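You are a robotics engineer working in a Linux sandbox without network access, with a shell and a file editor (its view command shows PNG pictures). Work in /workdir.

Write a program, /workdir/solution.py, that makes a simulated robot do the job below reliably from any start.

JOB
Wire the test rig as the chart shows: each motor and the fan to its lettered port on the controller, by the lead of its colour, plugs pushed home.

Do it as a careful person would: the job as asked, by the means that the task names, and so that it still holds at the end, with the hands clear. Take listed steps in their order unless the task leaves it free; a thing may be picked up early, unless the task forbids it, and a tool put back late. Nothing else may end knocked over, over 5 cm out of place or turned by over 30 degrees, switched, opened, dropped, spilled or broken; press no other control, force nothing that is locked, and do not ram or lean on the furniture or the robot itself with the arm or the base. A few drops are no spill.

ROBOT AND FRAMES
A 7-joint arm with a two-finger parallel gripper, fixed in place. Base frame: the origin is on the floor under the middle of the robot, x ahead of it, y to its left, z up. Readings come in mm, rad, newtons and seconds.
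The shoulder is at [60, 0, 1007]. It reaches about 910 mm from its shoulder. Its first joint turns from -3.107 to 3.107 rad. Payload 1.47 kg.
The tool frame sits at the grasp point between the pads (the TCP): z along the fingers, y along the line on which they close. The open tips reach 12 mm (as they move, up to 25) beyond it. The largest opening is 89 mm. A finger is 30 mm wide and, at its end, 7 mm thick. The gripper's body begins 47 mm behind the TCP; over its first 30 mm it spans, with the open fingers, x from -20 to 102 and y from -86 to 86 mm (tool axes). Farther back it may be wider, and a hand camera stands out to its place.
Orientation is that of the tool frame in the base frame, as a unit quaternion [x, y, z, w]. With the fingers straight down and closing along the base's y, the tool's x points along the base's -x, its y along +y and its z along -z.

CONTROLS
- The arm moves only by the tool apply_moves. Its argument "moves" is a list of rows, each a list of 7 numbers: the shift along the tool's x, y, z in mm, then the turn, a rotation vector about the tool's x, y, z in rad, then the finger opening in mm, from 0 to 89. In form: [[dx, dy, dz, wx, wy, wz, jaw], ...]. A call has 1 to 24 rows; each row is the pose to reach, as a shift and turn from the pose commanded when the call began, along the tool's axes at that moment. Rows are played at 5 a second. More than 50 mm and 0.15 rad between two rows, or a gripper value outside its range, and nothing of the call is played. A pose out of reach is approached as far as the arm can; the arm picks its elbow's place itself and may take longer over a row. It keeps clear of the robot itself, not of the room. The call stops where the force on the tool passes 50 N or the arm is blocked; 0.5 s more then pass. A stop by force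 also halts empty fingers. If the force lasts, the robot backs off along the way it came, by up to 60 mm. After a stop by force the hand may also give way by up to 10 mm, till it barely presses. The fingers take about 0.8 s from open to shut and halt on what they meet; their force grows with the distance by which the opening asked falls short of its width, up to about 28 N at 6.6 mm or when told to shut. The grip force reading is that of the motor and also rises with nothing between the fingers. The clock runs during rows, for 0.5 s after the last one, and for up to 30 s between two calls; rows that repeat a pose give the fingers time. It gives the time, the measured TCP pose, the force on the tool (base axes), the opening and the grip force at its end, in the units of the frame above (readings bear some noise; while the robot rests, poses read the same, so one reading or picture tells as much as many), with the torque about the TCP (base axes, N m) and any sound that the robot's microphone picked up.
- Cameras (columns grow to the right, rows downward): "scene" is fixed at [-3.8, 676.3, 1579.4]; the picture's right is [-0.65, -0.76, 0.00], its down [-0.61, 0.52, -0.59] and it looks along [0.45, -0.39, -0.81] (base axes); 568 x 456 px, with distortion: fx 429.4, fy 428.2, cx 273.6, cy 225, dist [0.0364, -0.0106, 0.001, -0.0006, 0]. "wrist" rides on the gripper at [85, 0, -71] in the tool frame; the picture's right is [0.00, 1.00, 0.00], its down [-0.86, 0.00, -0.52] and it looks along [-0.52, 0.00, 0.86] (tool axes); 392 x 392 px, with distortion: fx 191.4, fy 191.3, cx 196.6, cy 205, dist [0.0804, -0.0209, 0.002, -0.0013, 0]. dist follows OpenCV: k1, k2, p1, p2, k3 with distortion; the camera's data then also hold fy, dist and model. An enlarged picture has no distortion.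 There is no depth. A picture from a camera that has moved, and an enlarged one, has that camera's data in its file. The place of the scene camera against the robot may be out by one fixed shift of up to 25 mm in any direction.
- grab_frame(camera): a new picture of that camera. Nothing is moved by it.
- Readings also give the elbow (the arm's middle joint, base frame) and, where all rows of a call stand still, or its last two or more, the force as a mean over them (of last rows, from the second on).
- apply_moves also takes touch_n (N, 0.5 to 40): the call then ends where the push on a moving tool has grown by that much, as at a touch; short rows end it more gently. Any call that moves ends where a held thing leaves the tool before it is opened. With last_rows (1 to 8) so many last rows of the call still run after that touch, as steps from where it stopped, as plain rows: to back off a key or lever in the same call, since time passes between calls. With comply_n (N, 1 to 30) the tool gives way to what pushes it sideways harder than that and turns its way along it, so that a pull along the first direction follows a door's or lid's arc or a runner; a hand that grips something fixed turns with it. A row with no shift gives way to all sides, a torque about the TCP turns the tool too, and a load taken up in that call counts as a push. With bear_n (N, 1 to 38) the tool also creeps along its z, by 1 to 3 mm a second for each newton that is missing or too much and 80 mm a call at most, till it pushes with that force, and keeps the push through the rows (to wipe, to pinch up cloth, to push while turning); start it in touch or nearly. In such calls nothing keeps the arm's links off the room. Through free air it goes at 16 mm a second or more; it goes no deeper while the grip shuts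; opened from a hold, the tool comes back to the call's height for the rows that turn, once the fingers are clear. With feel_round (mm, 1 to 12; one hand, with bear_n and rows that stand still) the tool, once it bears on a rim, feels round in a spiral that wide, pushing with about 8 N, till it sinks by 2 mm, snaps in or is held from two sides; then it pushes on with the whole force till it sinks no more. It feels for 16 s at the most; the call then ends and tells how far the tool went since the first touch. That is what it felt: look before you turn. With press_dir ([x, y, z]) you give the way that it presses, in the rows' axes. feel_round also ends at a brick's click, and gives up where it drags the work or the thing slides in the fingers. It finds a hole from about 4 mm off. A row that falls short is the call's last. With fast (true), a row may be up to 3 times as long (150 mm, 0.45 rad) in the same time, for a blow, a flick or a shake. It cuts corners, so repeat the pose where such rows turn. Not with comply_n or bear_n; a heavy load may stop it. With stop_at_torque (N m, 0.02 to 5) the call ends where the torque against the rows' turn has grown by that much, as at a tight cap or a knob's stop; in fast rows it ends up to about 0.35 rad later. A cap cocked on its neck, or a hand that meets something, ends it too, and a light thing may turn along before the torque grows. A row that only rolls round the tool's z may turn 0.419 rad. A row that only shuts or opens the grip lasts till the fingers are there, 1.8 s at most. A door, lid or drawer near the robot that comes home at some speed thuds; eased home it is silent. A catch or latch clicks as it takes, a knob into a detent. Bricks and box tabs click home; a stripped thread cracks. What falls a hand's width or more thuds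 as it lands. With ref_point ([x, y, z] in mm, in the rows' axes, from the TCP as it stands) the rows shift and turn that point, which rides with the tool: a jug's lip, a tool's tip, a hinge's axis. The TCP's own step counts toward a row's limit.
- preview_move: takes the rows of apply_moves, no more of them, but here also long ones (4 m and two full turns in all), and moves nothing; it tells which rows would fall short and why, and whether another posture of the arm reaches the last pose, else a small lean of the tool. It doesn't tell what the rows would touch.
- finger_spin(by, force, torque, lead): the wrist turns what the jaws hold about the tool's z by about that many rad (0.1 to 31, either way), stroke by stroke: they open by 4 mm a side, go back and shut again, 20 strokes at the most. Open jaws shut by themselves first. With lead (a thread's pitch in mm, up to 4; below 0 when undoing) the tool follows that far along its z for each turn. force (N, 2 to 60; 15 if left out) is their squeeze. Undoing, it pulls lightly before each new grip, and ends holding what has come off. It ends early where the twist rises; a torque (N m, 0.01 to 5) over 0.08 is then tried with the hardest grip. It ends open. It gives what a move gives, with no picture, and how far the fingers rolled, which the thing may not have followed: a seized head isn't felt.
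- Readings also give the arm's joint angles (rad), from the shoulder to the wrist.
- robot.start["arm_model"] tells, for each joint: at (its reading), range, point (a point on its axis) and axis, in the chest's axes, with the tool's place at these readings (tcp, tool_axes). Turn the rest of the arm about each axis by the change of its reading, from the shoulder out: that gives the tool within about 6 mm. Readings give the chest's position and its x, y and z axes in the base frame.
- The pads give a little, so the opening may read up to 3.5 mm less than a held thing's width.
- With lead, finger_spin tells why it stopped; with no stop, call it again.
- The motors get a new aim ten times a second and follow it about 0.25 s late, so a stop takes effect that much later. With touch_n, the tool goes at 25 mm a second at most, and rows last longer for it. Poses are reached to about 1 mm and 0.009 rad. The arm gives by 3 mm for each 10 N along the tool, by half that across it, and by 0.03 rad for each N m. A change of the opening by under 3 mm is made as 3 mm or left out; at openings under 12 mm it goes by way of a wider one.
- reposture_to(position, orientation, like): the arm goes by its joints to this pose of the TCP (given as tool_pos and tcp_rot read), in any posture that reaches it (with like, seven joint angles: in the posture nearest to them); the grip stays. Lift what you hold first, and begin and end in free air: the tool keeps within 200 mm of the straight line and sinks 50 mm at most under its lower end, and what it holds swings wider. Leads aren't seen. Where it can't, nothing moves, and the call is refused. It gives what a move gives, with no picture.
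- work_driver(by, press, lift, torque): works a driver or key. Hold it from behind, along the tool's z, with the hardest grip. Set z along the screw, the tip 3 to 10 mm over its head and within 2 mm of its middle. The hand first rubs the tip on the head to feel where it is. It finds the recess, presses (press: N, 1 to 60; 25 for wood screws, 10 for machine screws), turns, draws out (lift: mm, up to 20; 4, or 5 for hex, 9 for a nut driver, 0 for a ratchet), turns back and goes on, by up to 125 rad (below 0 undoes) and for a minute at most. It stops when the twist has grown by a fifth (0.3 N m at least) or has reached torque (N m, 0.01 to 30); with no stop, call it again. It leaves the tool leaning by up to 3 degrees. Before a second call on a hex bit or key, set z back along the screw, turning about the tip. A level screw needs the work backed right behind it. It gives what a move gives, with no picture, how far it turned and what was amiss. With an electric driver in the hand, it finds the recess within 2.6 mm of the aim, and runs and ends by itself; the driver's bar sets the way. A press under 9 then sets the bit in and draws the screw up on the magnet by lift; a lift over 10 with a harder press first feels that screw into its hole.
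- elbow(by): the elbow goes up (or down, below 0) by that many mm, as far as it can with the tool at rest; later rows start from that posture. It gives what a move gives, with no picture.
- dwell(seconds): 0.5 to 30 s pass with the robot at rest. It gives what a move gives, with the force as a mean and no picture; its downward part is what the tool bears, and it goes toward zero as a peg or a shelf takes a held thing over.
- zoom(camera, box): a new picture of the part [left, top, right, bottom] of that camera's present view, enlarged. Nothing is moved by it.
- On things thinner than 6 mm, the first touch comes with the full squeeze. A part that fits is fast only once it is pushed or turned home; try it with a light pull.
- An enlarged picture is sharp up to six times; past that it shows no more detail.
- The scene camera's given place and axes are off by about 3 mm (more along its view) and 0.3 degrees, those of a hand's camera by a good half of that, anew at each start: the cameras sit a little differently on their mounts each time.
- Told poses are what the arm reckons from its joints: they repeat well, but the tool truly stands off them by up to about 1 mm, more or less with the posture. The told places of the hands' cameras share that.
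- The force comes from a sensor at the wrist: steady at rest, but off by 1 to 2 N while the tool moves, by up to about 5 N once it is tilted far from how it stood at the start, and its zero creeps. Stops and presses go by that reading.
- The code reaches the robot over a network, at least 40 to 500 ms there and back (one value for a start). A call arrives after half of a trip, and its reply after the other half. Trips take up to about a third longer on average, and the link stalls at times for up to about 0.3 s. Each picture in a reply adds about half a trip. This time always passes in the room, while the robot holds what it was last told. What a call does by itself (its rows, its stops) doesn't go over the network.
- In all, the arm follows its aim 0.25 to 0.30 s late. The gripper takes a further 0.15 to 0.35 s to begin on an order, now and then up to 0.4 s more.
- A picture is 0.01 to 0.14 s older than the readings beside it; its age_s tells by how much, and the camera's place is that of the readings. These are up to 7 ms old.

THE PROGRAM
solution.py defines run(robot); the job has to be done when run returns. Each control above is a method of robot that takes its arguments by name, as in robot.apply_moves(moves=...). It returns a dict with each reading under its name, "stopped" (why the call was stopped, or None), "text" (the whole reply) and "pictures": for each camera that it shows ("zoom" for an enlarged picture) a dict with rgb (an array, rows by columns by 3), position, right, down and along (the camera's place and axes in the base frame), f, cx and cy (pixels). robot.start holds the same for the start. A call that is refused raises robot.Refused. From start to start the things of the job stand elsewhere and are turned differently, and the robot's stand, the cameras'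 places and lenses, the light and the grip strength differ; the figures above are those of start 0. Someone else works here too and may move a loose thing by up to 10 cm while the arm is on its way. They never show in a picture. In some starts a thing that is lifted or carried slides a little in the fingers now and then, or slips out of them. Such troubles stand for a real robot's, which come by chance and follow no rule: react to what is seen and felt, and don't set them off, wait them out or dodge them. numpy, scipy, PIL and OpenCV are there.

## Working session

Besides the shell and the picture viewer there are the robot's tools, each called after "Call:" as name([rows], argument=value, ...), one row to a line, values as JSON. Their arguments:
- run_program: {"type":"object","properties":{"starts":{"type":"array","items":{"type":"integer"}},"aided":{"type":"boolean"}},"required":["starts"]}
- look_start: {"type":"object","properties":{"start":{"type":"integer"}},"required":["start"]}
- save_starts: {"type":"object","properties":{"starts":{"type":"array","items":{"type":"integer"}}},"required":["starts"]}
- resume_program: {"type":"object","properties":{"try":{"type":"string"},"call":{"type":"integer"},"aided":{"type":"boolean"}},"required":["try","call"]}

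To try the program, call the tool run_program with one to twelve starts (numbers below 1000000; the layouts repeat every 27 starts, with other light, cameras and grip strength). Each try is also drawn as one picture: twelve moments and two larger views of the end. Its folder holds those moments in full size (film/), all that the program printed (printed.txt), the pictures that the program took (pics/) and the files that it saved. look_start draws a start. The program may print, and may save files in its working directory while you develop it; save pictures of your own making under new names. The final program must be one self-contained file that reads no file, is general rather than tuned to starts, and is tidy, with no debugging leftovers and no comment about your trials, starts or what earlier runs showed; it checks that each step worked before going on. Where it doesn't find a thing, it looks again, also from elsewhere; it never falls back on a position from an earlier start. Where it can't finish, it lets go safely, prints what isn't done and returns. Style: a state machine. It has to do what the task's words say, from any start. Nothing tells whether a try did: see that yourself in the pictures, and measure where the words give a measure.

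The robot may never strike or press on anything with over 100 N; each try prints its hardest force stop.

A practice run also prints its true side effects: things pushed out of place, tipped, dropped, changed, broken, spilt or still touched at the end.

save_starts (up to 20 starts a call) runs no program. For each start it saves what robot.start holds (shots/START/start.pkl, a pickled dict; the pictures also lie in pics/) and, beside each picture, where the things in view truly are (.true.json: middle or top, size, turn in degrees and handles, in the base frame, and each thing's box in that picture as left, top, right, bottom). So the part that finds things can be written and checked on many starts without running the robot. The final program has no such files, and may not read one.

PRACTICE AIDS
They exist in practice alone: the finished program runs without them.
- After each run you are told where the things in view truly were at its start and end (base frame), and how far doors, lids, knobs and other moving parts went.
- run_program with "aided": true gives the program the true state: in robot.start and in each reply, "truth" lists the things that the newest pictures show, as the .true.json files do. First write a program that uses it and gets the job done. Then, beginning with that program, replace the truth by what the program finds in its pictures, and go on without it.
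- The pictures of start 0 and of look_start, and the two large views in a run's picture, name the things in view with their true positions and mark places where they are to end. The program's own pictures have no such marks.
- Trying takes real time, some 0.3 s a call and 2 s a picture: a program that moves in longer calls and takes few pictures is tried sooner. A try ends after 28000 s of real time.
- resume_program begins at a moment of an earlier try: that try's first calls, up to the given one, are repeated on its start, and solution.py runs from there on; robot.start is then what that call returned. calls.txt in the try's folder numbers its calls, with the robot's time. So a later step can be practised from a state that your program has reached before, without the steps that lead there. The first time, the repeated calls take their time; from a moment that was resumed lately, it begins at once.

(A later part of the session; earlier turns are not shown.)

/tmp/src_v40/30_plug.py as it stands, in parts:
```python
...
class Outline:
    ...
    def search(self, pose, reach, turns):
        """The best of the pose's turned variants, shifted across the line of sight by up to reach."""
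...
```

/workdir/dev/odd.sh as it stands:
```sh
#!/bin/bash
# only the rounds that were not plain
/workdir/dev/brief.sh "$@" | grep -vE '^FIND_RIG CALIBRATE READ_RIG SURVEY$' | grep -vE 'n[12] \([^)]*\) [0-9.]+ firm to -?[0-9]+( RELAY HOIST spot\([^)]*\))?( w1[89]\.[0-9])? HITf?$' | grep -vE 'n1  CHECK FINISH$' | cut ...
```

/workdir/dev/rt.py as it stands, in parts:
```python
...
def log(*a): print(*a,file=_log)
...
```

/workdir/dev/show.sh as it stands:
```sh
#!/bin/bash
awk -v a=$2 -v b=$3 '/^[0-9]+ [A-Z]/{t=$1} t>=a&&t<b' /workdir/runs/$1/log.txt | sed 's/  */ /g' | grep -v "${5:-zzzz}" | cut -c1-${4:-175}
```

Call:
run_program(starts=[60,74,75,76,78,79,80,81,82,83,84,87])

```text
start 60: the program ran to its end; ended at 981 s after 596 calls; force stops 0; side effects: none; picture: runs/040_start60/film.png
truly, at the start (base frame, mm): red lead middle [259.0, -318.0, 742.0]; red plug middle [458.0, -159.0, 746.0], turned -58.0 degrees; red plug middle [79.0, -500.0, 746.0], turned 136.0 degrees; green lead middle [349.0, -191.0, 743.0]; green plug middle [490.0, -79.0, 746.0], turned -52.0 degrees; green plug middle [209.0, -302.0, 746.0], turned 128.0 degrees; blue lead middle [72.0, -457.0, 743.0]; blue plug middle [228.0, -369.0, 746.0], turned -63.0 degrees; blue plug middle [-81.0, -549.0, 746.0], turned 120.0 degrees; yellow lead middle [326.0, -517.0, 743.0]; yellow plug middle [479.0, -317.0, 746.0], turned -46.0 degrees; yellow plug middle [185.0, -727.0, 746.0], turned 142.0 degrees; white lead middle [435.0, -393.0, 742.0]; white plug middle [610.0, -171.0, 746.0], turned -37.0 degrees; white plug middle [250.0, -606.0, 746.0], turned 137.0 degrees; wiring chart middle [561.0, -626.0, 873.0], turned -129.0 degrees
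truly, at the end (base frame, mm): red lead middle [297.0, -237.0, 753.0]; red plug middle [458.0, -189.0, 781.0], turned -135.0 degrees; red plug middle [236.0, -412.0, 780.0], turned -136.0 degrees; green lead middle [300.0, -224.0, 762.0]; green plug middle [398.0, -249.0, 780.0], turned -136.0 degrees; green plug middle [320.0, -327.0, 780.0], turned -134.0 degrees; blue lead middle [104.0, -417.0, 759.0]; blue plug middle [129.0, -518.0, 780.0], turned -136.0 degrees; blue plug middle [207.0, -440.0, 780.0], turned -136.0 degrees; yellow lead middle [105.0, -394.0, 755.0]; yellow plug middle [69.0, -578.0, 781.0], turned -135.0 degrees; yellow plug middle [292.0, -356.0, 780.0], turned -134.0 degrees; white lead middle [67.0, -430.0, 755.0]; white plug middle [264.0, -384.0, 780.0], turned -135.0 degrees; white plug middle [6.0, -642.0, 781.0], turned -135.0 degrees

start 74: the program ran to its end; ended at 916 s after 535 calls; force stops 0; side effects: none; picture: runs/040_start74/film.png
truly, at the start (base frame, mm): red lead middle [397.0, 348.0, 743.0]; red plug middle [230.0, 543.0, 746.0], turned 41.0 degrees; red plug middle [556.0, 147.0, 746.0], turned -143.0 degrees; green lead middle [232.0, 456.0, 743.0]; green plug middle [130.0, 603.0, 746.0], turned 35.0 degrees; green plug middle [334.0, 309.0, 746.0], turned -145.0 degrees; blue lead middle [616.0, 104.0, 743.0]; blue plug middle [519.0, 255.0, 746.0], turned 31.0 degrees; blue plug middle [719.0, -42.0, 746.0], turned -144.0 degrees; yellow lead middle [580.0, 387.0, 743.0]; yellow plug middle [387.0, 556.0, 746.0], turned 49.0 degrees; yellow plug middle [773.0, 218.0, 746.0], turned -129.0 degrees; white lead middle [573.0, 500.0, 742.0]; white plug middle [412.0, 731.0, 746.0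], turned 35.0 degrees; white plug middle [734.0, 268.0, 746.0], turned -144.0 degrees
truly, at the end (base frame, mm): red lead middle [354.0, 302.0, 754.0]; red plug middle [296.0, 493.0, 780.0], turned -44.0 degrees; red plug middle [518.0, 271.0, 780.0], turned -44.0 degrees; green lead middle [331.0, 331.0, 763.0]; green plug middle [355.0, 433.0, 781.0], turned -45.0 degrees; green plug middle [433.0, 356.0, 780.0], turned -45.0 degrees; blue lead middle [514.0, 155.0, 759.0]; blue plug middle [624.0, 165.0, 780.0], turned -45.0 degrees; blue plug middle [546.0, 243.0, 780.0], turned -46.0 degrees; yellow lead middle [506.0, 131.0, 757.0]; yellow plug middle [461.0, 327.0, 781.0], turned -46.0 degrees; yellow plug middle [684.0, 104.0, 780.0], turned -45.0 degrees; white lead middle [539.0, 93.0, 755.0]; white plug middle [748.0, 41.0, 780.0], turned -45.0 degrees; white plug middle [490.0, 299.0, 781.0], turned -45.0 degrees

start 75: the program ran to its end; ended at 695 s after 453 calls; force stops 0; side effects: none; picture: runs/040_start75/film.png
truly, at the start (base frame, mm): red lead middle [391.0, 253.0, 742.0]; red plug middle [218.0, 442.0, 746.0], turned 42.0 degrees; red plug middle [565.0, 64.0, 746.0], turned -138.0 degrees; green lead middle [163.0, 340.0, 743.0]; green plug middle [34.0, 464.0, 746.0], turned 46.0 degrees; green plug middle [292.0, 215.0, 746.0], turned -134.0 degrees; blue lead middle [578.0, 91.0, 743.0]; blue plug middle [460.0, 225.0, 746.0], turned 41.0 degrees; blue plug middle [697.0, -43.0, 746.0], turned -139.0 degrees; yellow lead middle [520.0, 446.0, 743.0]; yellow plug middle [304.0, 581.0, 746.0], turned 54.0 degrees; yellow plug middle [720.0, 292.0, 746.0], turned -139.0 degrees; white lead middle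 [519.0, 459.0, 742.0]; white plug middle [330.0, 668.0, 746.0], turned 41.0 degrees; white plug middle [698.0, 242.0, 746.0], turned -139.0 degrees
truly, at the end (base frame, mm): red lead middle [289.0, 302.0, 752.0]; red plug middle [225.0, 493.0, 780.0], turned -44.0 degrees; red plug middle [448.0, 270.0, 780.0], turned -44.0 degrees; green lead middle [261.0, 330.0, 763.0]; green plug middle [285.0, 433.0, 780.0], turned -45.0 degrees; green plug middle [363.0, 356.0, 780.0], turned -45.0 degrees; blue lead middle [445.0, 151.0, 761.0]; blue plug middle [554.0, 165.0, 780.0], turned -45.0 degrees; blue plug middle [476.0, 242.0, 780.0], turned -46.0 degrees; yellow lead middle [442.0, 132.0, 755.0]; yellow plug middle [613.0, 104.0, 781.0], turned -46.0 degrees; yellow plug middle [391.0, 327.0, 780.0], turned -44.0 degrees; white lead middle [467.0, 92.0, 754.0]; white plug middle [678.0, 41.0, 780.0], turned -45.0 degrees; white plug middle [420.0, 299.0, 780.0], turned -45.0 degrees

start 76: the program ran to its end; ended at 849 s after 503 calls; force stops 0; side effects: none; picture: runs/040_start76/film.png
truly, at the start (base frame, mm): red lead middle [382.0, 319.0, 742.0]; red plug middle [224.0, 522.0, 746.0], turned 38.0 degrees; red plug middle [539.0, 117.0, 746.0], turned -142.0 degrees; green lead middle [217.0, 453.0, 743.0]; green plug middle [146.0, 618.0, 746.0], turned 23.0 degrees; green plug middle [288.0, 289.0, 746.0], turned -157.0 degrees; blue lead middle [636.0, 81.0, 743.0]; blue plug middle [511.0, 209.0, 746.0], turned 45.0 degrees; blue plug middle [762.0, -46.0, 746.0], turned -135.0 degrees; yellow lead middle [575.0, 395.0, 743.0]; yellow plug middle [380.0, 561.0, 746.0], turned 50.0 degrees; yellow plug middle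 [771.0, 229.0, 746.0], turned -130.0 degrees; white lead middle [553.0, 466.0, 742.0]; white plug middle [328.0, 636.0, 746.0], turned 53.0 degrees; white plug middle [777.0, 295.0, 746.0], turned -127.0 degrees
truly, at the end (base frame, mm): red lead middle [296.0, 342.0, 754.0]; red plug middle [260.0, 529.0, 780.0], turned -44.0 degrees; red plug middle [483.0, 306.0, 780.0], turned -45.0 degrees; green lead middle [296.0, 365.0, 763.0]; green plug middle [320.0, 469.0, 780.0], turned -45.0 degrees; green plug middle [398.0, 391.0, 780.0], turned -45.0 degrees; blue lead middle [488.0, 170.0, 761.0]; blue plug middle [511.0, 278.0, 780.0], turned -46.0 degrees; blue plug middle [589.0, 200.0, 780.0], turned -45.0 degrees; yellow lead middle [464.0, 174.0, 756.0]; yellow plug middle [649.0, 140.0, 781.0], turned -45.0 degrees; yellow plug middle [426.0, 362.0, 780.0], turned -45.0 degrees; white lead middle [497.0, 144.0, 760.0]; white plug middle [455.0, 335.0, 780.0], turned -46.0 degrees; white plug middle [713.0, 76.0, 781.0], turned -45.0 degrees

start 78: the program ran to its end; ended at 744 s after 444 calls; force stops 0; side effects: none; picture: runs/040_start78/film.png
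truly, at the start (base frame, mm): red lead middle [471.0, 243.0, 742.0]; red plug middle [271.0, 403.0, 746.0], turned 51.0 degrees; red plug middle [672.0, 83.0, 746.0], turned -129.0 degrees; green lead middle [316.0, 399.0, 743.0]; green plug middle [182.0, 518.0, 746.0], turned 48.0 degrees; green plug middle [448.0, 279.0, 746.0], turned -132.0 degrees; blue lead middle [491.0, 128.0, 743.0]; blue plug middle [341.0, 226.0, 746.0], turned 57.0 degrees; blue plug middle [641.0, 31.0, 746.0], turned -123.0 degrees; yellow lead middle [586.0, 375.0, 743.0]; yellow plug middle [408.0, 559.0, 746.0], turned 44.0 degrees; yellow plug middle [765.0, 191.0, 746.0], turned -136.0 degrees; white lead middle [526.0, 497.0, 742.0]; white plug middle [316.0, 685.0, 746.0], turned 48.0 degrees; white plug middle [736.0, 309.0, 746.0], turned -132.0 degrees
truly, at the end (base frame, mm): red lead middle [357.0, 302.0, 754.0]; red plug middle [296.0, 493.0, 780.0], turned -44.0 degrees; red plug middle [518.0, 271.0, 780.0], turned -45.0 degrees; green lead middle [330.0, 328.0, 762.0]; green plug middle [433.0, 355.0, 781.0], turned -45.0 degrees; green plug middle [356.0, 433.0, 780.0], turned -45.0 degrees; blue lead middle [511.0, 154.0, 761.0]; blue plug middle [546.0, 243.0, 780.0], turned -46.0 degrees; blue plug middle [624.0, 164.0, 781.0], turned -45.0 degrees; yellow lead middle [495.0, 146.0, 755.0]; yellow plug middle [462.0, 327.0, 780.0], turned -44.0 degrees; yellow plug middle [684.0, 105.0, 780.0], turned -45.0 degrees; white lead middle [535.0, 105.0, 754.0]; white plug middle [490.0, 299.0, 780.0], turned -44.0 degrees; white plug middle [748.0, 41.0, 780.0], turned -45.0 degrees

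start 79: the program ran to its end; ended at 694 s after 462 calls; force stops 0; side effects: none; picture: runs/040_start79/film.png
truly, at the start (base frame, mm): red lead middle [493.0, -62.0, 743.0]; red plug middle [475.0, 194.0, 746.0], turned 2.0 degrees; red plug middle [519.0, -317.0, 750.0], turned -172.0 degrees; green lead middle [529.0, 237.0, 744.0]; green plug middle [595.0, 403.0, 746.0], turned -20.0 degrees; green plug middle [449.0, 78.0, 747.0], turned 151.0 degrees; blue lead middle [525.0, -333.0, 743.0]; blue plug middle [468.0, -163.0, 746.0], turned 18.0 degrees; blue plug middle [579.0, -504.0, 746.0], turned -162.0 degrees; yellow lead middle [768.0, 4.0, 743.0]; yellow plug middle [800.0, 258.0, 746.0], turned -7.0 degrees; yellow plug middle [736.0, -251.0, 746.0], turned 173.0 degrees; white lead middle [827.0, -37.0, 742.0]; white plug middle [872.0, 242.0, 746.0], turned -9.0 degrees; white plug middle [782.0, -315.0, 746.0], turned 171.0 degrees
truly, at the end (base frame, mm): red lead middle [504.0, 73.0, 755.0]; red plug middle [608.0, 240.0, 780.0], turned -89.0 degrees; red plug middle [608.0, -75.0, 780.0], turned -90.0 degrees; green lead middle [517.0, 100.0, 763.0]; green plug middle [608.0, 156.0, 781.0], turned -90.0 degrees; green plug middle [607.0, 45.0, 780.0], turned -89.0 degrees; blue lead middle [528.0, -136.0, 765.0]; blue plug middle [608.0, -115.0, 780.0], turned -91.0 degrees; blue plug middle [608.0, -225.0, 780.0], turned -90.0 degrees; yellow lead middle [502.0, -159.0, 755.0]; yellow plug middle [608.0, -310.0, 780.0], turned -90.0 degrees; yellow plug middle [608.0, 5.0, 780.0], turned -90.0 degrees; white lead middle [496.0, -212.0, 755.0]; white plug middle [609.0, -400.0, 780.0], turned -90.0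 degrees; white plug middle [608.0, -35.0, 780.0], turned -90.0 degrees

start 80: the program ran to its end; ended at 649 s after 433 calls; force stops 0; side effects: none; picture: runs/040_start80/film.png
truly, at the start (base frame, mm): red lead middle [381.0, -126.0, 742.0]; red plug middle [405.0, 129.0, 746.0], turned -5.0 degrees; red plug middle [357.0, -382.0, 746.0], turned 175.0 degrees; green lead middle [360.0, 39.0, 743.0]; green plug middle [364.0, 218.0, 746.0], turned -1.0 degrees; green plug middle [356.0, -140.0, 746.0], turned 179.0 degrees; blue lead middle [475.0, -458.0, 743.0]; blue plug middle [492.0, -280.0, 746.0], turned -5.0 degrees; blue plug middle [458.0, -637.0, 746.0], turned 175.0 degrees; yellow lead middle [707.0, -199.0, 743.0]; yellow plug middle [733.0, 56.0, 746.0], turned -6.0 degrees; yellow plug middle [674.0, -454.0, 746.0], turned 170.0 degrees; white lead middle [696.0, -108.0, 742.0]; white plug middle [712.0, 174.0, 746.0], turned -3.0 degrees; white plug middle [673.0, -389.0, 746.0], turned 173.0 degrees
truly, at the end (base frame, mm): red lead middle [401.0, -66.0, 755.0]; red plug middle [508.0, 90.0, 780.0], turned -90.0 degrees; red plug middle [508.0, -225.0, 781.0], turned -91.0 degrees; green lead middle [418.0, -51.0, 763.0]; green plug middle [508.0, 5.0, 780.0], turned -90.0 degrees; green plug middle [508.0, -105.0, 780.0], turned -90.0 degrees; blue lead middle [419.0, -322.0, 761.0]; blue plug middle [508.0, -375.0, 781.0], turned -90.0 degrees; blue plug middle [508.0, -265.0, 781.0], turned -91.0 degrees; yellow lead middle [403.0, -298.0, 755.0]; yellow plug middle [508.0, -145.0, 780.0], turned -90.0 degrees; yellow plug middle [507.0, -459.0, 781.0], turned -93.0 degrees; white lead middle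 [403.0, -351.0, 756.0]; white plug middle [508.0, -185.0, 780.0], turned -90.0 degrees; white plug middle [509.0, -550.0, 780.0], turned -90.0 degrees

start 81: the program ran to its end; ended at 714 s after 458 calls; force stops 0; side effects: none; picture: runs/040_start81/film.png
truly, at the start (base frame, mm): red lead middle [351.0, 368.0, 742.0]; red plug middle [162.0, 541.0, 746.0], turned 47.0 degrees; red plug middle [540.0, 194.0, 746.0], turned -133.0 degrees; green lead middle [346.0, 426.0, 743.0]; green plug middle [230.0, 563.0, 746.0], turned 40.0 degrees; green plug middle [461.0, 290.0, 746.0], turned -140.0 degrees; blue lead middle [517.0, 125.0, 743.0]; blue plug middle [388.0, 249.0, 746.0], turned 46.0 degrees; blue plug middle [646.0, 1.0, 746.0], turned -134.0 degrees; yellow lead middle [597.0, 372.0, 743.0]; yellow plug middle [406.0, 542.0, 746.0], turned 48.0 degrees; yellow plug middle [790.0, 202.0, 746.0], turned -130.0 degrees; white lead middle [547.0, 472.0, 742.0]; white plug middle [356.0, 680.0, 746.0], turned 42.0 degrees; white plug middle [737.0, 264.0, 746.0], turned -136.0 degrees
truly, at the end (base frame, mm): red lead middle [329.0, 311.0, 755.0]; red plug middle [518.0, 271.0, 780.0], turned -46.0 degrees; red plug middle [295.0, 494.0, 780.0], turned -45.0 degrees; green lead middle [332.0, 327.0, 761.0]; green plug middle [433.0, 356.0, 780.0], turned -45.0 degrees; green plug middle [355.0, 433.0, 780.0], turned -45.0 degrees; blue lead middle [523.0, 135.0, 762.0]; blue plug middle [546.0, 242.0, 781.0], turned -45.0 degrees; blue plug middle [624.0, 164.0, 780.0], turned -44.0 degrees; yellow lead middle [494.0, 146.0, 757.0]; yellow plug middle [462.0, 327.0, 780.0], turned -44.0 degrees; yellow plug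 middle [684.0, 105.0, 780.0], turned -45.0 degrees; white lead middle [540.0, 93.0, 755.0]; white plug middle [748.0, 41.0, 780.0], turned -45.0 degrees; white plug middle [490.0, 299.0, 780.0], turned -45.0 degrees

start 82: the program ran to its end; ended at 733 s after 442 calls; force stops 0; side effects: none; picture: runs/040_start82/film.png
truly, at the start (base frame, mm): red lead middle [440.0, 248.0, 743.0]; red plug middle [251.0, 420.0, 746.0], turned 48.0 degrees; red plug middle [633.0, 78.0, 746.0], turned -130.0 degrees; green lead middle [294.0, 425.0, 743.0]; green plug middle [151.0, 532.0, 746.0], turned 53.0 degrees; green plug middle [437.0, 317.0, 746.0], turned -127.0 degrees; blue lead middle [573.0, 91.0, 743.0]; blue plug middle [413.0, 170.0, 746.0], turned 64.0 degrees; blue plug middle [735.0, 15.0, 746.0], turned -115.0 degrees; yellow lead middle [570.0, 401.0, 743.0]; yellow plug middle [378.0, 571.0, 746.0], turned 49.0 degrees; yellow plug middle [762.0, 232.0, 746.0], turned -131.0 degrees; white lead middle [662.0, 392.0, 742.0]; white plug middle [464.0, 593.0, 746.0], turned 44.0 degrees; white plug middle [859.0, 190.0, 746.0], turned -136.0 degrees
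truly, at the end (base frame, mm): red lead middle [357.0, 301.0, 754.0]; red plug middle [296.0, 493.0, 780.0], turned -44.0 degrees; green lead middle [330.0, 329.0, 761.0]; green plug middle [433.0, 355.0, 780.0], turned -45.0 degrees; green plug middle [356.0, 433.0, 780.0], turned -45.0 degrees; blue lead middle [511.0, 155.0, 760.0]; blue plug middle [546.0, 243.0, 780.0], turned -46.0 degrees; blue plug middle [624.0, 165.0, 780.0], turned -45.0 degrees; yellow lead middle [507.0, 136.0, 754.0]; yellow plug middle [684.0, 104.0, 780.0], turned -45.0 degrees; white lead middle [534.0, 106.0, 756.0]; white plug middle [748.0, 41.0, 780.0], turned -45.0 degrees

start 83: the program ran to its end; ended at 754 s after 488 calls; force stops 0; side effects: none; picture: runs/040_start83/film.png
truly, at the start (base frame, mm): red lead middle [329.0, 228.0, 742.0]; red plug middle [127.0, 386.0, 746.0], turned 52.0 degrees; red plug middle [530.0, 70.0, 746.0], turned -128.0 degrees; green lead middle [123.0, 435.0, 743.0]; green plug middle [-5.0, 560.0, 746.0], turned 46.0 degrees; green plug middle [251.0, 309.0, 746.0], turned -134.0 degrees; blue lead middle [505.0, 143.0, 743.0]; blue plug middle [388.0, 278.0, 746.0], turned 41.0 degrees; blue plug middle [623.0, 8.0, 746.0], turned -139.0 degrees; yellow lead middle [474.0, 442.0, 743.0]; yellow plug middle [288.0, 619.0, 746.0], turned 46.0 degrees; yellow plug middle [660.0, 265.0, 746.0], turned -134.0 degrees; white lead middle [539.0, 427.0, 742.0]; white plug middle [335.0, 622.0, 746.0], turned 46.0 degrees; white plug middle [743.0, 232.0, 746.0], turned -134.0 degrees
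truly, at the end (base frame, mm): red lead middle [233.0, 336.0, 755.0]; red plug middle [190.0, 529.0, 780.0], turned -44.0 degrees; red plug middle [412.0, 306.0, 780.0], turned -45.0 degrees; green lead middle [226.0, 366.0, 761.0]; green plug middle [249.0, 469.0, 780.0], turned -45.0 degrees; green plug middle [327.0, 391.0, 780.0], turned -44.0 degrees; blue lead middle [400.0, 206.0, 767.0]; blue plug middle [440.0, 278.0, 780.0], turned -46.0 degrees; blue plug middle [517.0, 200.0, 781.0], turned -47.0 degrees; yellow lead middle [390.0, 178.0, 755.0]; yellow plug middle [356.0, 362.0, 780.0], turned -45.0 degrees; yellow plug middle [578.0, 140.0, 780.0], turned -45.0 degrees; white lead middle [427.0, 140.0, 756.0]; white plug middle [384.0, 335.0, 780.0], turned -46.0 degrees; white plug middle [642.0, 77.0, 780.0], turned -45.0 degrees

start 84: the program ran to its end; ended at 718 s after 473 calls; force stops 0; side effects: none; picture: runs/040_start84/film.png
truly, at the start (base frame, mm): red lead middle [439.0, 274.0, 742.0]; red plug middle [278.0, 474.0, 746.0], turned 40.0 degrees; red plug middle [606.0, 79.0, 746.0], turned -138.0 degrees; green lead middle [352.0, 335.0, 744.0]; green plug middle [206.0, 439.0, 746.0], turned 55.0 degrees; green plug middle [498.0, 233.0, 747.0], turned -122.0 degrees; blue lead middle [518.0, 134.0, 743.0]; blue plug middle [394.0, 263.0, 746.0], turned 44.0 degrees; blue plug middle [643.0, 6.0, 746.0], turned -136.0 degrees; yellow lead middle [660.0, 321.0, 743.0]; yellow plug middle [462.0, 485.0, 746.0], turned 52.0 degrees; yellow plug middle [853.0, 152.0, 746.0], turned -132.0 degrees; white lead middle [477.0, 495.0, 742.0]; white plug middle [292.0, 707.0, 746.0], turned 41.0 degrees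; white plug middle [663.0, 284.0, 746.0], turned -139.0 degrees
truly, at the end (base frame, mm): red lead middle [357.0, 301.0, 754.0]; red plug middle [296.0, 493.0, 780.0], turned -44.0 degrees; red plug middle [518.0, 271.0, 780.0], turned -45.0 degrees; green lead middle [331.0, 328.0, 761.0]; green plug middle [433.0, 356.0, 780.0], turned -45.0 degrees; green plug middle [355.0, 433.0, 780.0], turned -45.0 degrees; blue lead middle [511.0, 154.0, 760.0]; blue plug middle [546.0, 243.0, 780.0], turned -46.0 degrees; blue plug middle [624.0, 165.0, 780.0], turned -45.0 degrees; yellow lead middle [495.0, 146.0, 755.0]; yellow plug middle [462.0, 327.0, 780.0], turned -44.0 degrees; yellow plug middle [684.0, 105.0, 780.0], turned -45.0 degrees; white lead middle [535.0, 105.0, 754.0]; white plug middle [490.0, 299.0, 780.0], turned -45.0 degrees; white plug middle [748.0, 41.0, 780.0], turned -45.0 degrees

start 87: the program ran to its end; ended at 784 s after 460 calls; force stops 0; side effects: none; picture: runs/040_start87/film.png
truly, at the start (base frame, mm): red lead middle [259.0, -318.0, 742.0]; red plug middle [458.0, -159.0, 746.0], turned -58.0 degrees; red plug middle [79.0, -500.0, 746.0], turned 136.0 degrees; green lead middle [349.0, -191.0, 743.0]; green plug middle [490.0, -80.0, 746.0], turned -52.0 degrees; green plug middle [209.0, -302.0, 746.0], turned 128.0 degrees; blue lead middle [72.0, -457.0, 743.0]; blue plug middle [228.0, -369.0, 746.0], turned -63.0 degrees; blue plug middle [-81.0, -549.0, 746.0], turned 120.0 degrees; yellow lead middle [326.0, -517.0, 743.0]; yellow plug middle [479.0, -317.0, 746.0], turned -46.0 degrees; yellow plug middle [185.0, -727.0, 746.0], turned 142.0 degrees; white lead middle [435.0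, -393.0, 742.0]; white plug middle [610.0, -172.0, 746.0], turned -37.0 degrees; white plug middle [250.0, -606.0, 746.0], turned 137.0 degrees
truly, at the end (base frame, mm): red lead middle [272.0, -230.0, 755.0]; red plug middle [235.0, -412.0, 780.0], turned -135.0 degrees; red plug middle [458.0, -190.0, 780.0], turned -135.0 degrees; green lead middle [293.0, -226.0, 764.0]; green plug middle [398.0, -250.0, 780.0], turned -135.0 degrees; green plug middle [320.0, -327.0, 780.0], turned -134.0 degrees; blue lead middle [102.0, -421.0, 759.0]; blue plug middle [129.0, -518.0, 780.0], turned -135.0 degrees; blue plug middle [207.0, -441.0, 780.0], turned -135.0 degrees; yellow lead middle [102.0, -399.0, 753.0]; yellow plug middle [69.0, -578.0, 780.0], turned -135.0 degrees; yellow plug middle [292.0, -356.0, 780.0], turned -135.0 degrees; white lead middle [69.0, -428.0, 755.0]; white plug middle [264.0, -384.0, 780.0], turned -135.0 degrees; white plug middle [6.0, -642.0, 780.0], turned -135.0 degrees
```

```bash
cd /workdir; dev/odd.sh $(cd runs; ls -d 040_*) | grep -v "firm to [-0-9]* HIT \[fit[0-9]* seat 0.7.\]$" | cut -c1-230
```

```text
== 040_start60
282 05 red n2 (-296 -32 h168) 11.0 weak to -274 RELAY HOIST spot(-360 -100) PUT_DOWN
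382 06 red n2 (36 -96 h18) 0.0 firm to 39 w0.0 <'the fingers did not close on the plug alone')> RECOVER LET_GO
454 08 red n1 (32 -96 h0) 4.0 firm to 39 w21.6 PUT_DOWN
484 09 red n1 (6 -92 h12) 0.0 firm to 39 w19.2 PUT_DOWN
515 10 red n1 (-12 -116 h48) 0.0 firm to 39 UNPLUG <536.9 ['heard: pop']> HOIST spot(-290 -100) HITf
750 13 yellow n1 (386 -102 h6) 0.0 firm to 275 w12.0 PUT_DOWN
== 040_start74
520 08 yellow n1 (366 -114 h18) 0.0 firm to 274 w12.0 [fit047 held 0.79] PUT_DOWN
557 09 yellow n1 (420 -96 h-0) 4.0 firm to 274 w12.0 STRAIGHTEN PUT_DOWN
612 10 yellow n1 (406 -102 h-0) 0.0 firm to 274 [fit055 held 0.70] HIT
834 13 white n1  CHECK [fit073 seat 0.79] UNPLUG <862.1 ['heard: pop']> MISS aim 0.5  err [ -0.2 -14.6   0.7] F [-1.  0. -1.] [(6, 6.8), (9, 6.2), (12, 5.5), (16, 4.9), (20, 4.3), (24, 4.0), (0, 14.6), 't11'] HITf
890 14 yellow n1  CHECK [fit082 seat 0.79] FINISH
== 040_start75
673 11 white n1  CHECK [fit065 seat 0.79] FINISH
== 040_start76
366 07 yellow n2 (296 138 h6) 1.5 firm to 274 RELAY [fit039 held 0.00] <'the plug does not show between the fingers')> RECOVER PUT_DOWN <410.5 stopped in row 1: the held thing left the tool; the commanded pose is now > <'stopped i
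536 09 yellow n1 (382 -114 h18) 0.0 firm to 274 w12.0 PUT_DOWN
621 11 white n2 (-302 112 h-174) 1.5 firm to 0 RELAY <660.8 stopped in row 2: the held thing left the tool; the commanded pose is now > <'stopped in row 2: the held thing left the tool; the commanded pose is now the m> RECOVER LET
823 14 white n1  CHECK [fit075 seat 0.78] FINISH
== 040_start78
164 03 green n2 (-374 -76 h-174) 2.0 firm to -189 RELAY HOIST spot(-320 -100) HIT [fit018 seat 0.79]
== 040_start79
474 09 white n2 (278 162 h-12) 10.6 weak to 365 RELAY w18.9 HOIST spot(430 -100) PUT_DOWN
671 12 white n1  CHECK [fit068 seat 0.79] FINISH
== 040_start80
628 11 white n1  CHECK [fit065 seat 0.79] FINISH
== 040_start81
66 01 green n2 (-372 -8 h174) 2.1 firm to -189 RELAY HOIST spot(-320 -120) HIT [fit006 seat 0.76]
540 09 white n2 (198 140 h0) 0.4 firm to 365 RELAY w18.9 HOIST spot(430 -100) HIT
694 11 white n1  CHECK [fit066 seat 0.73] FINISH
== 040_start82
280 04 blue n1 (348 -100 h24) 2.3 firm to 190 MISSf aim 0.5 felt err [  6.5 -10.4   8.2] F [0. 0. 0.] [(7, 8.1), (9, 6.5), (13, 6.4), (0, 10.4), 't22'] HIT
674 10 white n1 (408 -122 h30) 0.0 firm to 365 [fit062 held 0.74] HITf
== 040_start83
323 06 red n1 (182 -110 h6) 11.2 firm to 39 <'the fingers met something')> RECOVER LET_GO
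350 07 red n1 (180 -108 h6) 9.6 firm to 39 <'the fingers met something')> RECOVER LET_GO
368 08 red n1 (180 -112 h-6) 11.8 firm to 39 [fit038 held 0.70] PUT_DOWN
690 13 white n1 (414 -100 h24) 0.0 firm to 364 [fit068 held 0.78] HIT
== 040_start84
360 07 yellow n2 (-152 100 h-174) 7.0 weak to -40 RELAY HOIST spot(360 -100) PUT_DOWN
== 040_start87
```

```bash
cd /workdir; echo 70; grep "PUSH.*blue" runs/032_start70/log.txt | cut -c1-240; grep seat runs/032_start70/log.txt | tail -10 | cut -c1-62; echo 80;  grep "PUSH.*yellow" runs/040_start80/log.txt | cut -c1-240; grep seat runs/040_start80/log.txt | tail -10 | cut -c1-62; echo 74; grep "PUSH.*yellow" runs/040_start74/log.txt | cut -c1-240; dev/show.sh 040_start74 640 665 120; dev/show.sh 040_start74 834 920 120
```

```text
70
   PUSH HIT True blue socket [79.9 -0.  39.8] aim 0.5  err [-0.4  0.5  0.1] F [  0. -10.   0.] [(5, 6.3), (8, 5.0), (10, 4.7), (13, 3.6), (10, -0.5), 't6']
   PUSH HIT True blue socket [189.8   0.   39.2] aim 0.5  err [-0.2  0.6  1. ] F [  0. -12.  -0.] [(6, 6.9), (10, 6.7), (9, 4.4), (12, 3.9), (15, 3.1), (12, -0.6), 't7']
   PUSH HIT True blue socket [79.9 -0.  39.8] aim 0.5  err [-0.3  0.7 -0.4] F [-1. -8. -0.] [(4, 6.8), (8, 5.9), (9, 4.6), (12, 3.8), (8, -0.7), 't6']
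   fit085 seat 0.96 (-274.5 -11.6 40.1 h90 u0 r-0) moved [2.8 
   fit086 seat 0.99 (-189.5 -11.7 40.3 h90 u0 r-0) moved [3.  
   fit087 seat 0.75 (-79.6 -11.8 39.7 h91 u0 r0) moved [ 2.6 -
   fit088 seat 0.90 (-39.3 -12.4 40.4 h91 u0 r-0) moved [ 2.1 
   fit089 seat 1.00 (-1.0 -13.0 40.3 h87 u-0 r-0) moved [1.4 1
   fit090 seat 0.90 (40.2 -12.1 40.5 h90 u-0 r-0) moved [ 2.4 
   fit091 seat 0.82 (80.3 -12.2 40.4 h91 u-0 r-0) moved [ 2.3 
   fit092 seat 0.89 (189.0 -13.3 39.2 h88 u-0 r-0) moved [1.2 
   fit093 seat 0.82 (274.6 -11.8 39.9 h90 u-0 r-0) moved [2.7 
   fit094 seat 0.87 (364.6 -12.3 40.0 h90 u-0 r-0) moved [2.2 
80
   PUSH HIT True yellow socket [-40.3   0.6  38.6] aim 0.5  err [-0.5 -0.2  1.6] F [ 1. -9.  2.] [(9, 7.6), (8, 5.8), (11, 4.8), (14, 4.1), (9, 0.2), 't6']
   PUSH HIT True yellow socket [275.3   0.   40.7] aim 0.5 felt err [-2.2  1.   0.2] F [ 1. -1.  0.] [(5, 7.9), (1, -1.0), 't11']
   fit063 seat 0.95 (-274.9 -12.3 40.9 h90 u-0 r-0) moved [ 3.
   fit064 seat 0.97 (-190.3 -12.1 39.9 h90 u-0 r0) moved [2.5 
   fit065 seat 0.79 (-79.9 -12.2 40.5 h90 u-0 r-0) moved [ 2.6
   fit066 seat 0.96 (-39.4 -11.5 39.8 h90 u-0 r0) moved [ 2.4 
   fit067 seat 1.00 (-0.2 -10.8 39.6 h90 u-0 r-0) moved [3.  0
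   fit068 seat 0.97 (40.5 -11.0 39.4 h90 u-0 r0) moved [2.7 0.
   fit069 seat 1.00 (80.9 -12.3 40.2 h89 u-0 r0) moved [ 2.1 -
   fit070 seat 1.00 (191.0 -11.6 41.4 h90 u-0 r-0) moved [ 3.4
   fit071 seat 1.00 (274.4 -11.8 41.3 h87 u-0 r-0) moved [2.6 
   fit072 seat 0.88 (366.1 -12.5 42.3 h90 u-0 r0) moved [ 2.6 
74
   PUSH HIT True yellow socket [-40.    0.1  39.8] aim 0.5  err [-0.   0.4 -0.2] F [ -1. -11.  -0.] [(7, 7.2), (9, 5.0), (12, 4.3), (15, 3.5), (11, -0.4), 't8']
   PUSH HIT True yellow socket [275.    0.   39.9] aim 0.5  err [ 0.1  0.3 -0. ] F [ -2. -12.  -0.] [(6, 7.4), (11, 7.2), (11, 4.7), (14, 4.0), (16, 3.3), (12, -0.3), 't9']
   PUSH MISS False yellow socket [-40.    0.1  39.8] aim 0.5  err [ -0.2 -14.6   0.7] F [-1.  0. -1.] [(6, 6.8), (9, 6.2), (12, 5.5), (16, 4.9), (20, 4.3), (24, 4.0), (0, 14.6), 't11']
   PUSH HIT True yellow socket [-40.    0.1  39.8] aim 2.5 felt err [-1.   0.7  0.9] F [-0. -1. -1.] [(9, 8.6), (1, -0.7), 't7']
651 RELEASE yellow
 fit057 seat 0.92 (274.8 -11.6 40.5 h90 u-0 r-0) moved [2.9 0.2 0.6] intool [91.5 -0.5 94.6] pitch 21.9 roll -0.0
657 CHOOSE yellow
 plan11 white ['(-362.0 240.0 6.0 h168 u0 r0)', '(194.0 142.0 6.0 h-6 u0 r0)'] take (194.0 142.0 6.0 h-6 u0 r0) cost 0.8
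834 CHOOSE white
 plan13 white ['(442.0 -102.0 6.0 h-36 u0 r0)']
834 CHECK white
 fit071 seat 0.99 (-274.7 -11.5 40.2 h91 u-0 r-0) moved [ 2.7 -0.1 0.7] intool [91. 0.5 94.7] pitch 22.1 roll -0.2
 fit072 seat 1.00 (-189.9 -11.7 40.2 h90 u-0 r-0) moved [2.9 0.2 0.5] intool [91.6 0.1 94.7] pitch 22.1 roll 0.1
 fit073 seat 0.79 (-80.1 -12.1 40.4 h90 u-0 r0) moved [2.6 0.2 0.6] intool [91. 0.4 94.4] pitch 22.1 roll -0.1
 fit074 seat 0.91 (-38.6 -14.2 39.7 h95 u0 r0) moved [ 0.2 -1.4 -0.1] intool [89.1 2.2 94.4] pitch 22.0 roll -2.1
848 UNPLUG yellow
 fit075 seat 0.91 (-38.8 -14.2 39.7 h95 u0 r0) moved [ 0.2 -1.2 -0. ] intool [88.2 0.8 94.3] pitch 22.0 roll -2.6
 width 18.1 tool (-38.8 -25.0 59.2 h90 u6 r180)
 !! 862.1 None ['heard: pop']
 fit076 held 0.92 (-38.2 -53.6 69.6 h91 u1 r-2) moved [ 0.1 -0.3 -0.3] intool [ 8.9 0.3 20.8] pitch 4.7 roll 1.8
863 INSERT yellow
 fit077 held 0.93 (-40.0 -52.4 69.6 h90 u-0 r1) moved [-0.1 0.1 -0.1] intool [ 8.8 0.2 20.9] pitch 4.8 roll 1.2
 PUSH MISS False yellow socket [-40. 0.1 39.8] aim 0.5 err [ -0.2 -14.6 0.7] F [-1. 0. -1.] [(6, 6.8), (9, 6.2), (12, 5.
 fit078 held 0.94 (-40.0 -52.2 69.4 h90 u-0 r-0) moved [-0. 0. -0.1] intool [ 8.8 0.1 21. ] pitch 5.4 roll 1.4
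 PUSH HIT True yellow socket [-40. 0.1 39.8] aim 2.5 felt err [-1. 0.7 0.9] F [-0. -1. -1.] [(9, 8.6), (1, -0.7), 't7']
884 RELEASE yellow
 fit079 seat 0.94 (-40.4 -12.3 40.6 h89 u-0 r0) moved [2.1 0.4 0.8] intool [90.5 -0. 93.2] pitch 22.0 roll 0.2
890 CHOOSE yellow
 plan14 yellow ['(406.0 -102.0 6.0 h-0 u0 r0)']
890 CHECK yellow
 fit080 seat 0.97 (-274.5 -11.7 40.0 h91 u-0 r0) moved [ 2.5 -0.3 0.5] intool [91.6 0.7 94. ] pitch 22.0 roll -0.4
 fit081 seat 0.93 (-190.0 -11.8 40.2 h90 u-0 r-0) moved [2.9 0.3 0.6] intool [91.6 0.9 94.2] pitch 22.1 roll 0.4
 fit082 seat 0.79 (-80.0 -12.2 40.4 h90 u-0 r0) moved [2.5 0.1 0.6] intool [91.5 -0.8 94.9] pitch 22.2 roll -0.3
 fit083 seat 0.90 (-40.4 -12.3 40.6 h89 u-0 r0) moved [2.2 0.5 0.8] intool [90.8 0.2 94.4] pitch 22.0 roll 0.5
 fit084 seat 0.95 (-0.1 -12.1 40.5 h90 u-0 r0) moved [2.3 0.1 0.8] intool [91.4 -0.2 93.8] pitch 21.8 roll -0.7
 fit085 seat 0.85 (40.0 -12.3 40.6 h90 u-0 r-0) moved [ 2.4 -0.1 0.6] intool [91.3 0.5 94.5] pitch 22.3 roll -0.0
 fit086 seat 0.85 (79.5 -12.1 40.1 h89 u-0 r0) moved [2.3 0.5 0.6] intool [92.2 0.1 94.1] pitch 21.9 roll 0.2
 fit087 seat 0.92 (190.1 -11.7 40.4 h90 u-0 r0) moved [ 2.9 -0.1 0.5] intool [92.1 0. 94. ] pitch 21.9 roll -0.0
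 fit088 seat 0.92 (275.1 -11.8 40.4 h90 u-0 r-0) moved [ 2.6 -0.2 0.5] intool [90.7 0.7 95. ] pitch 22.4 roll 0.3
 fit089 seat 0.90 (364.6 -12.2 40.2 h90 u-0 r0) moved [2.1 0.4 0.6] intool [91.8 0.6 94.1] pitch 22.0 roll 0.1
914 FINISH white
```

```bash
cd /workdir; python3 - <<'E'
import re,glob,collections
H=collections.Counter()
for f in sorted(glob.glob('runs/0[234]*/log.txt')):
    for l in open(f):
        m=re.search(r'seat (\S+) \((\S+) (\S+) (\S+) h',l)
        if m and float(m[1])>.63:
            y=float(m[3]); H[round(y*2)/2]+=1
            if y<-13.3: print(f[5:20],l[:70].strip())
print(sorted(H.items()))
E
```

```text
023_start51/log fit032 seat 0.81 (-275.0 -13.9 40.3 h90 u-0 r0) moved [1.6 0.  0. ]
032_start60/log fit139 seat 0.90 (76.9 -13.4 39.2 h80 u-0 r0) moved [0.9 3.2 0.1] i
039_start60/log fit013 seat 0.90 (189.1 -14.0 39.6 h87 u0 r-0) moved [ 0.5  0.9 -0.
040_start74/log fit074 seat 0.91 (-38.6 -14.2 39.7 h95 u0 r0) moved [ 0.2 -1.4 -0.1
040_start74/log fit075 seat 0.91 (-38.8 -14.2 39.7 h95 u0 r0) moved [ 0.2 -1.2 -0.
[(-14.0, 4), (-13.5, 4), (-13.0, 13), (-12.5, 182), (-12.0, 747), (-11.5, 397), (-11.0, 30), (-8.5, 3), (-8.0, 3), (-7.5, 6), (-7.0, 8)]
```

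```bash
cd /workdir && ls -la . src dev | head -100 && wc -l src/*.py && cat dev/build.sh
```

```text
.:
total 128
drwxr-xr-x   9 agent agent  4096 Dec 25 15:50 .
drwxr-xr-x  22 root  root   4096 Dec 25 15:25 ..
drwxr-xr-x   2 agent agent  4096 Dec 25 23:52 dev
drwxr-xr-x   2 agent agent  4096 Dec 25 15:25 pics
drwxr-xr-x 132 agent agent  4096 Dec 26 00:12 runs
drwxr-xr-x  29 agent agent  4096 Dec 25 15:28 shots
-rw-r--r--   1 agent agent 91459 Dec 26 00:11 solution.py
drwxr-xr-x   2 agent agent  4096 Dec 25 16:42 src
drwxr-xr-x   3 agent agent  4096 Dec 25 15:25 start0
drwxr-xr-x   2 agent agent  4096 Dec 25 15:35 v

dev:
total 216
drwxr-xr-x 2 agent agent 4096 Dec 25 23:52 .
drwxr-xr-x 9 agent agent 4096 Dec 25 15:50 ..
-rw-r--r-- 1 agent agent 3702 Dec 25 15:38 base.py
-rwxr-xr-x 1 agent agent 1228 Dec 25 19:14 brief.sh
-rwxr-xr-x 1 agent agent  190 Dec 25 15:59 build.sh
-rw-r--r-- 1 agent agent  955 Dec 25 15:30 e1.py
-rw-r--r-- 1 agent agent 2143 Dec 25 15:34 e2.py
-rw-r--r-- 1 agent agent 1660 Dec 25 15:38 e3.py
-rw-r--r-- 1 agent agent 1531 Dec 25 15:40 e4.py
-rw-r--r-- 1 agent agent  594 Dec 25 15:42 e5.py
-rw-r--r-- 1 agent agent  803 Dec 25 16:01 e6.py
-rw-r--r-- 1 agent agent  683 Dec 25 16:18 e7.py
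-rw-r--r-- 1 agent agent 2350 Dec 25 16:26 e8.py
-rw-r--r-- 1 agent agent  426 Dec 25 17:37 ed.py
-rw-r--r-- 1 agent agent  579 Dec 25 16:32 fits.py
-rw-r--r-- 1 agent agent 1074 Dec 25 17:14 jplot.py
-rw-r--r-- 1 agent agent 1440 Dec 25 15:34 kin.py
-rw-r--r-- 1 agent agent 1321 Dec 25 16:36 lib.py
-rw-r--r-- 1 agent agent  722 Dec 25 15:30 mont.py
-rwxr-xr-x 1 agent agent  285 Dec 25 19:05 odd.sh
-rw-r--r-- 1 agent agent  415 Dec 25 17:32 plans.py
-rw-r--r-- 1 agent agent 1882 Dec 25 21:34 pstat.py
-rw-r--r-- 1 agent agent 1825 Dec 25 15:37 rect.py
-rw-r--r-- 1 agent agent 4496 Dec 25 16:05 rigs.pkl
-rw-r--r-- 1 agent agent 4496 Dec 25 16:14 rigs_true.pkl
-rw-r--r-- 1 agent agent  477 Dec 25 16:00 rt.py
-rwxr-xr-x 1 agent agent  152 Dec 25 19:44 show.sh
-rw-r--r-- 1 agent agent 1085 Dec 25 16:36 t.py
-rw-r--r-- 1 agent agent  859 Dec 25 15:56 t_bench.py
-rw-r--r-- 1 agent agent 1988 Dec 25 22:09 t_edge.py
-rw-r--r-- 1 agent agent  749 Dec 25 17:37 t_face.py
-rw-r--r-- 1 agent agent 1463 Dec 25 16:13 t_grasp.py
-rw-r--r-- 1 agent agent  897 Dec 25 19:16 t_held.py
-rw-r--r-- 1 agent agent  473 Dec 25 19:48 t_lean.py
-rw-r--r-- 1 agent agent 1133 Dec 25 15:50 t_rig.py
-rw-r--r-- 1 agent agent 1009 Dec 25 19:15 t_seat.py
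-rw-r--r-- 1 agent agent  369 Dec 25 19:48 t_sign.py
-rw-r--r-- 1 agent agent  912 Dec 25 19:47 t_sign2.py
-rw-r--r-- 1 agent agent 2222 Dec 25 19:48 t_sign3.py
-rw-r--r-- 1 agent agent  830 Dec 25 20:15 t_snag.py
-rw-r--r-- 1 agent agent  595 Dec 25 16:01 t_view.py
-rw-r--r-- 1 agent agent 5273 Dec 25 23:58 trace.py
-rw-r--r-- 1 agent agent  634 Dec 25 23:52 x_boot.py
-rw-r--r-- 1 agent agent  337 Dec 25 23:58 x_kink.py
-rw-r--r-- 1 agent agent 1399 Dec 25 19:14 x_land.py
-rw-r--r-- 1 agent agent  768 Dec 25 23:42 x_peek.py
-rw-r--r-- 1 agent agent 1080 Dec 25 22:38 x_pull.py
-rw-r--r-- 1 agent agent 2248 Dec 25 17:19 x_push.py
-rw-r--r-- 1 agent agent 1761 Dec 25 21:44 x_roll.py
-rw-r--r-- 1 agent agent 1214 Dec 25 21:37 x_snag.py
-rw-r--r-- 1 agent agent  142 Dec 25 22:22 x_white.py

src:
total 108
drwxr-xr-x 2 agent agent  4096 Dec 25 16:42 .
drwxr-xr-x 9 agent agent  4096 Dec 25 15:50 ..
-rw-r--r-- 1 agent agent  7703 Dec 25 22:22 10_core.py
-rw-r--r-- 1 agent agent  8355 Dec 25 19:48 20_rig.py
-rw-r--r-- 1 agent agent  8808 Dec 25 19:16 30_plug.py
-rw-r--r-- 1 agent agent  7246 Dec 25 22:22 35_map.py
-rw-r--r-- 1 agent agent 10738 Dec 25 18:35 40_arm.py
-rw-r--r-- 1 agent agent  5733 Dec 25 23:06 50_grasp.py
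-rw-r--r-- 1 agent agent 37124 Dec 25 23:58 60_job.py
  207 src/10_core.py
  150 src/20_rig.py
  156 src/30_plug.py
  135 src/35_map.py
  216 src/40_arm.py
  114 src/50_grasp.py
  723 src/60_job.py
 1701 total
#!/bin/bash
cd /workdir; cat src/*.py > solution.py
for f in "$@"; do echo >> solution.py; cat $f >> solution.py; done
python3 -c "import ast;ast.parse(open('/workdir/solution.py').read())"
```

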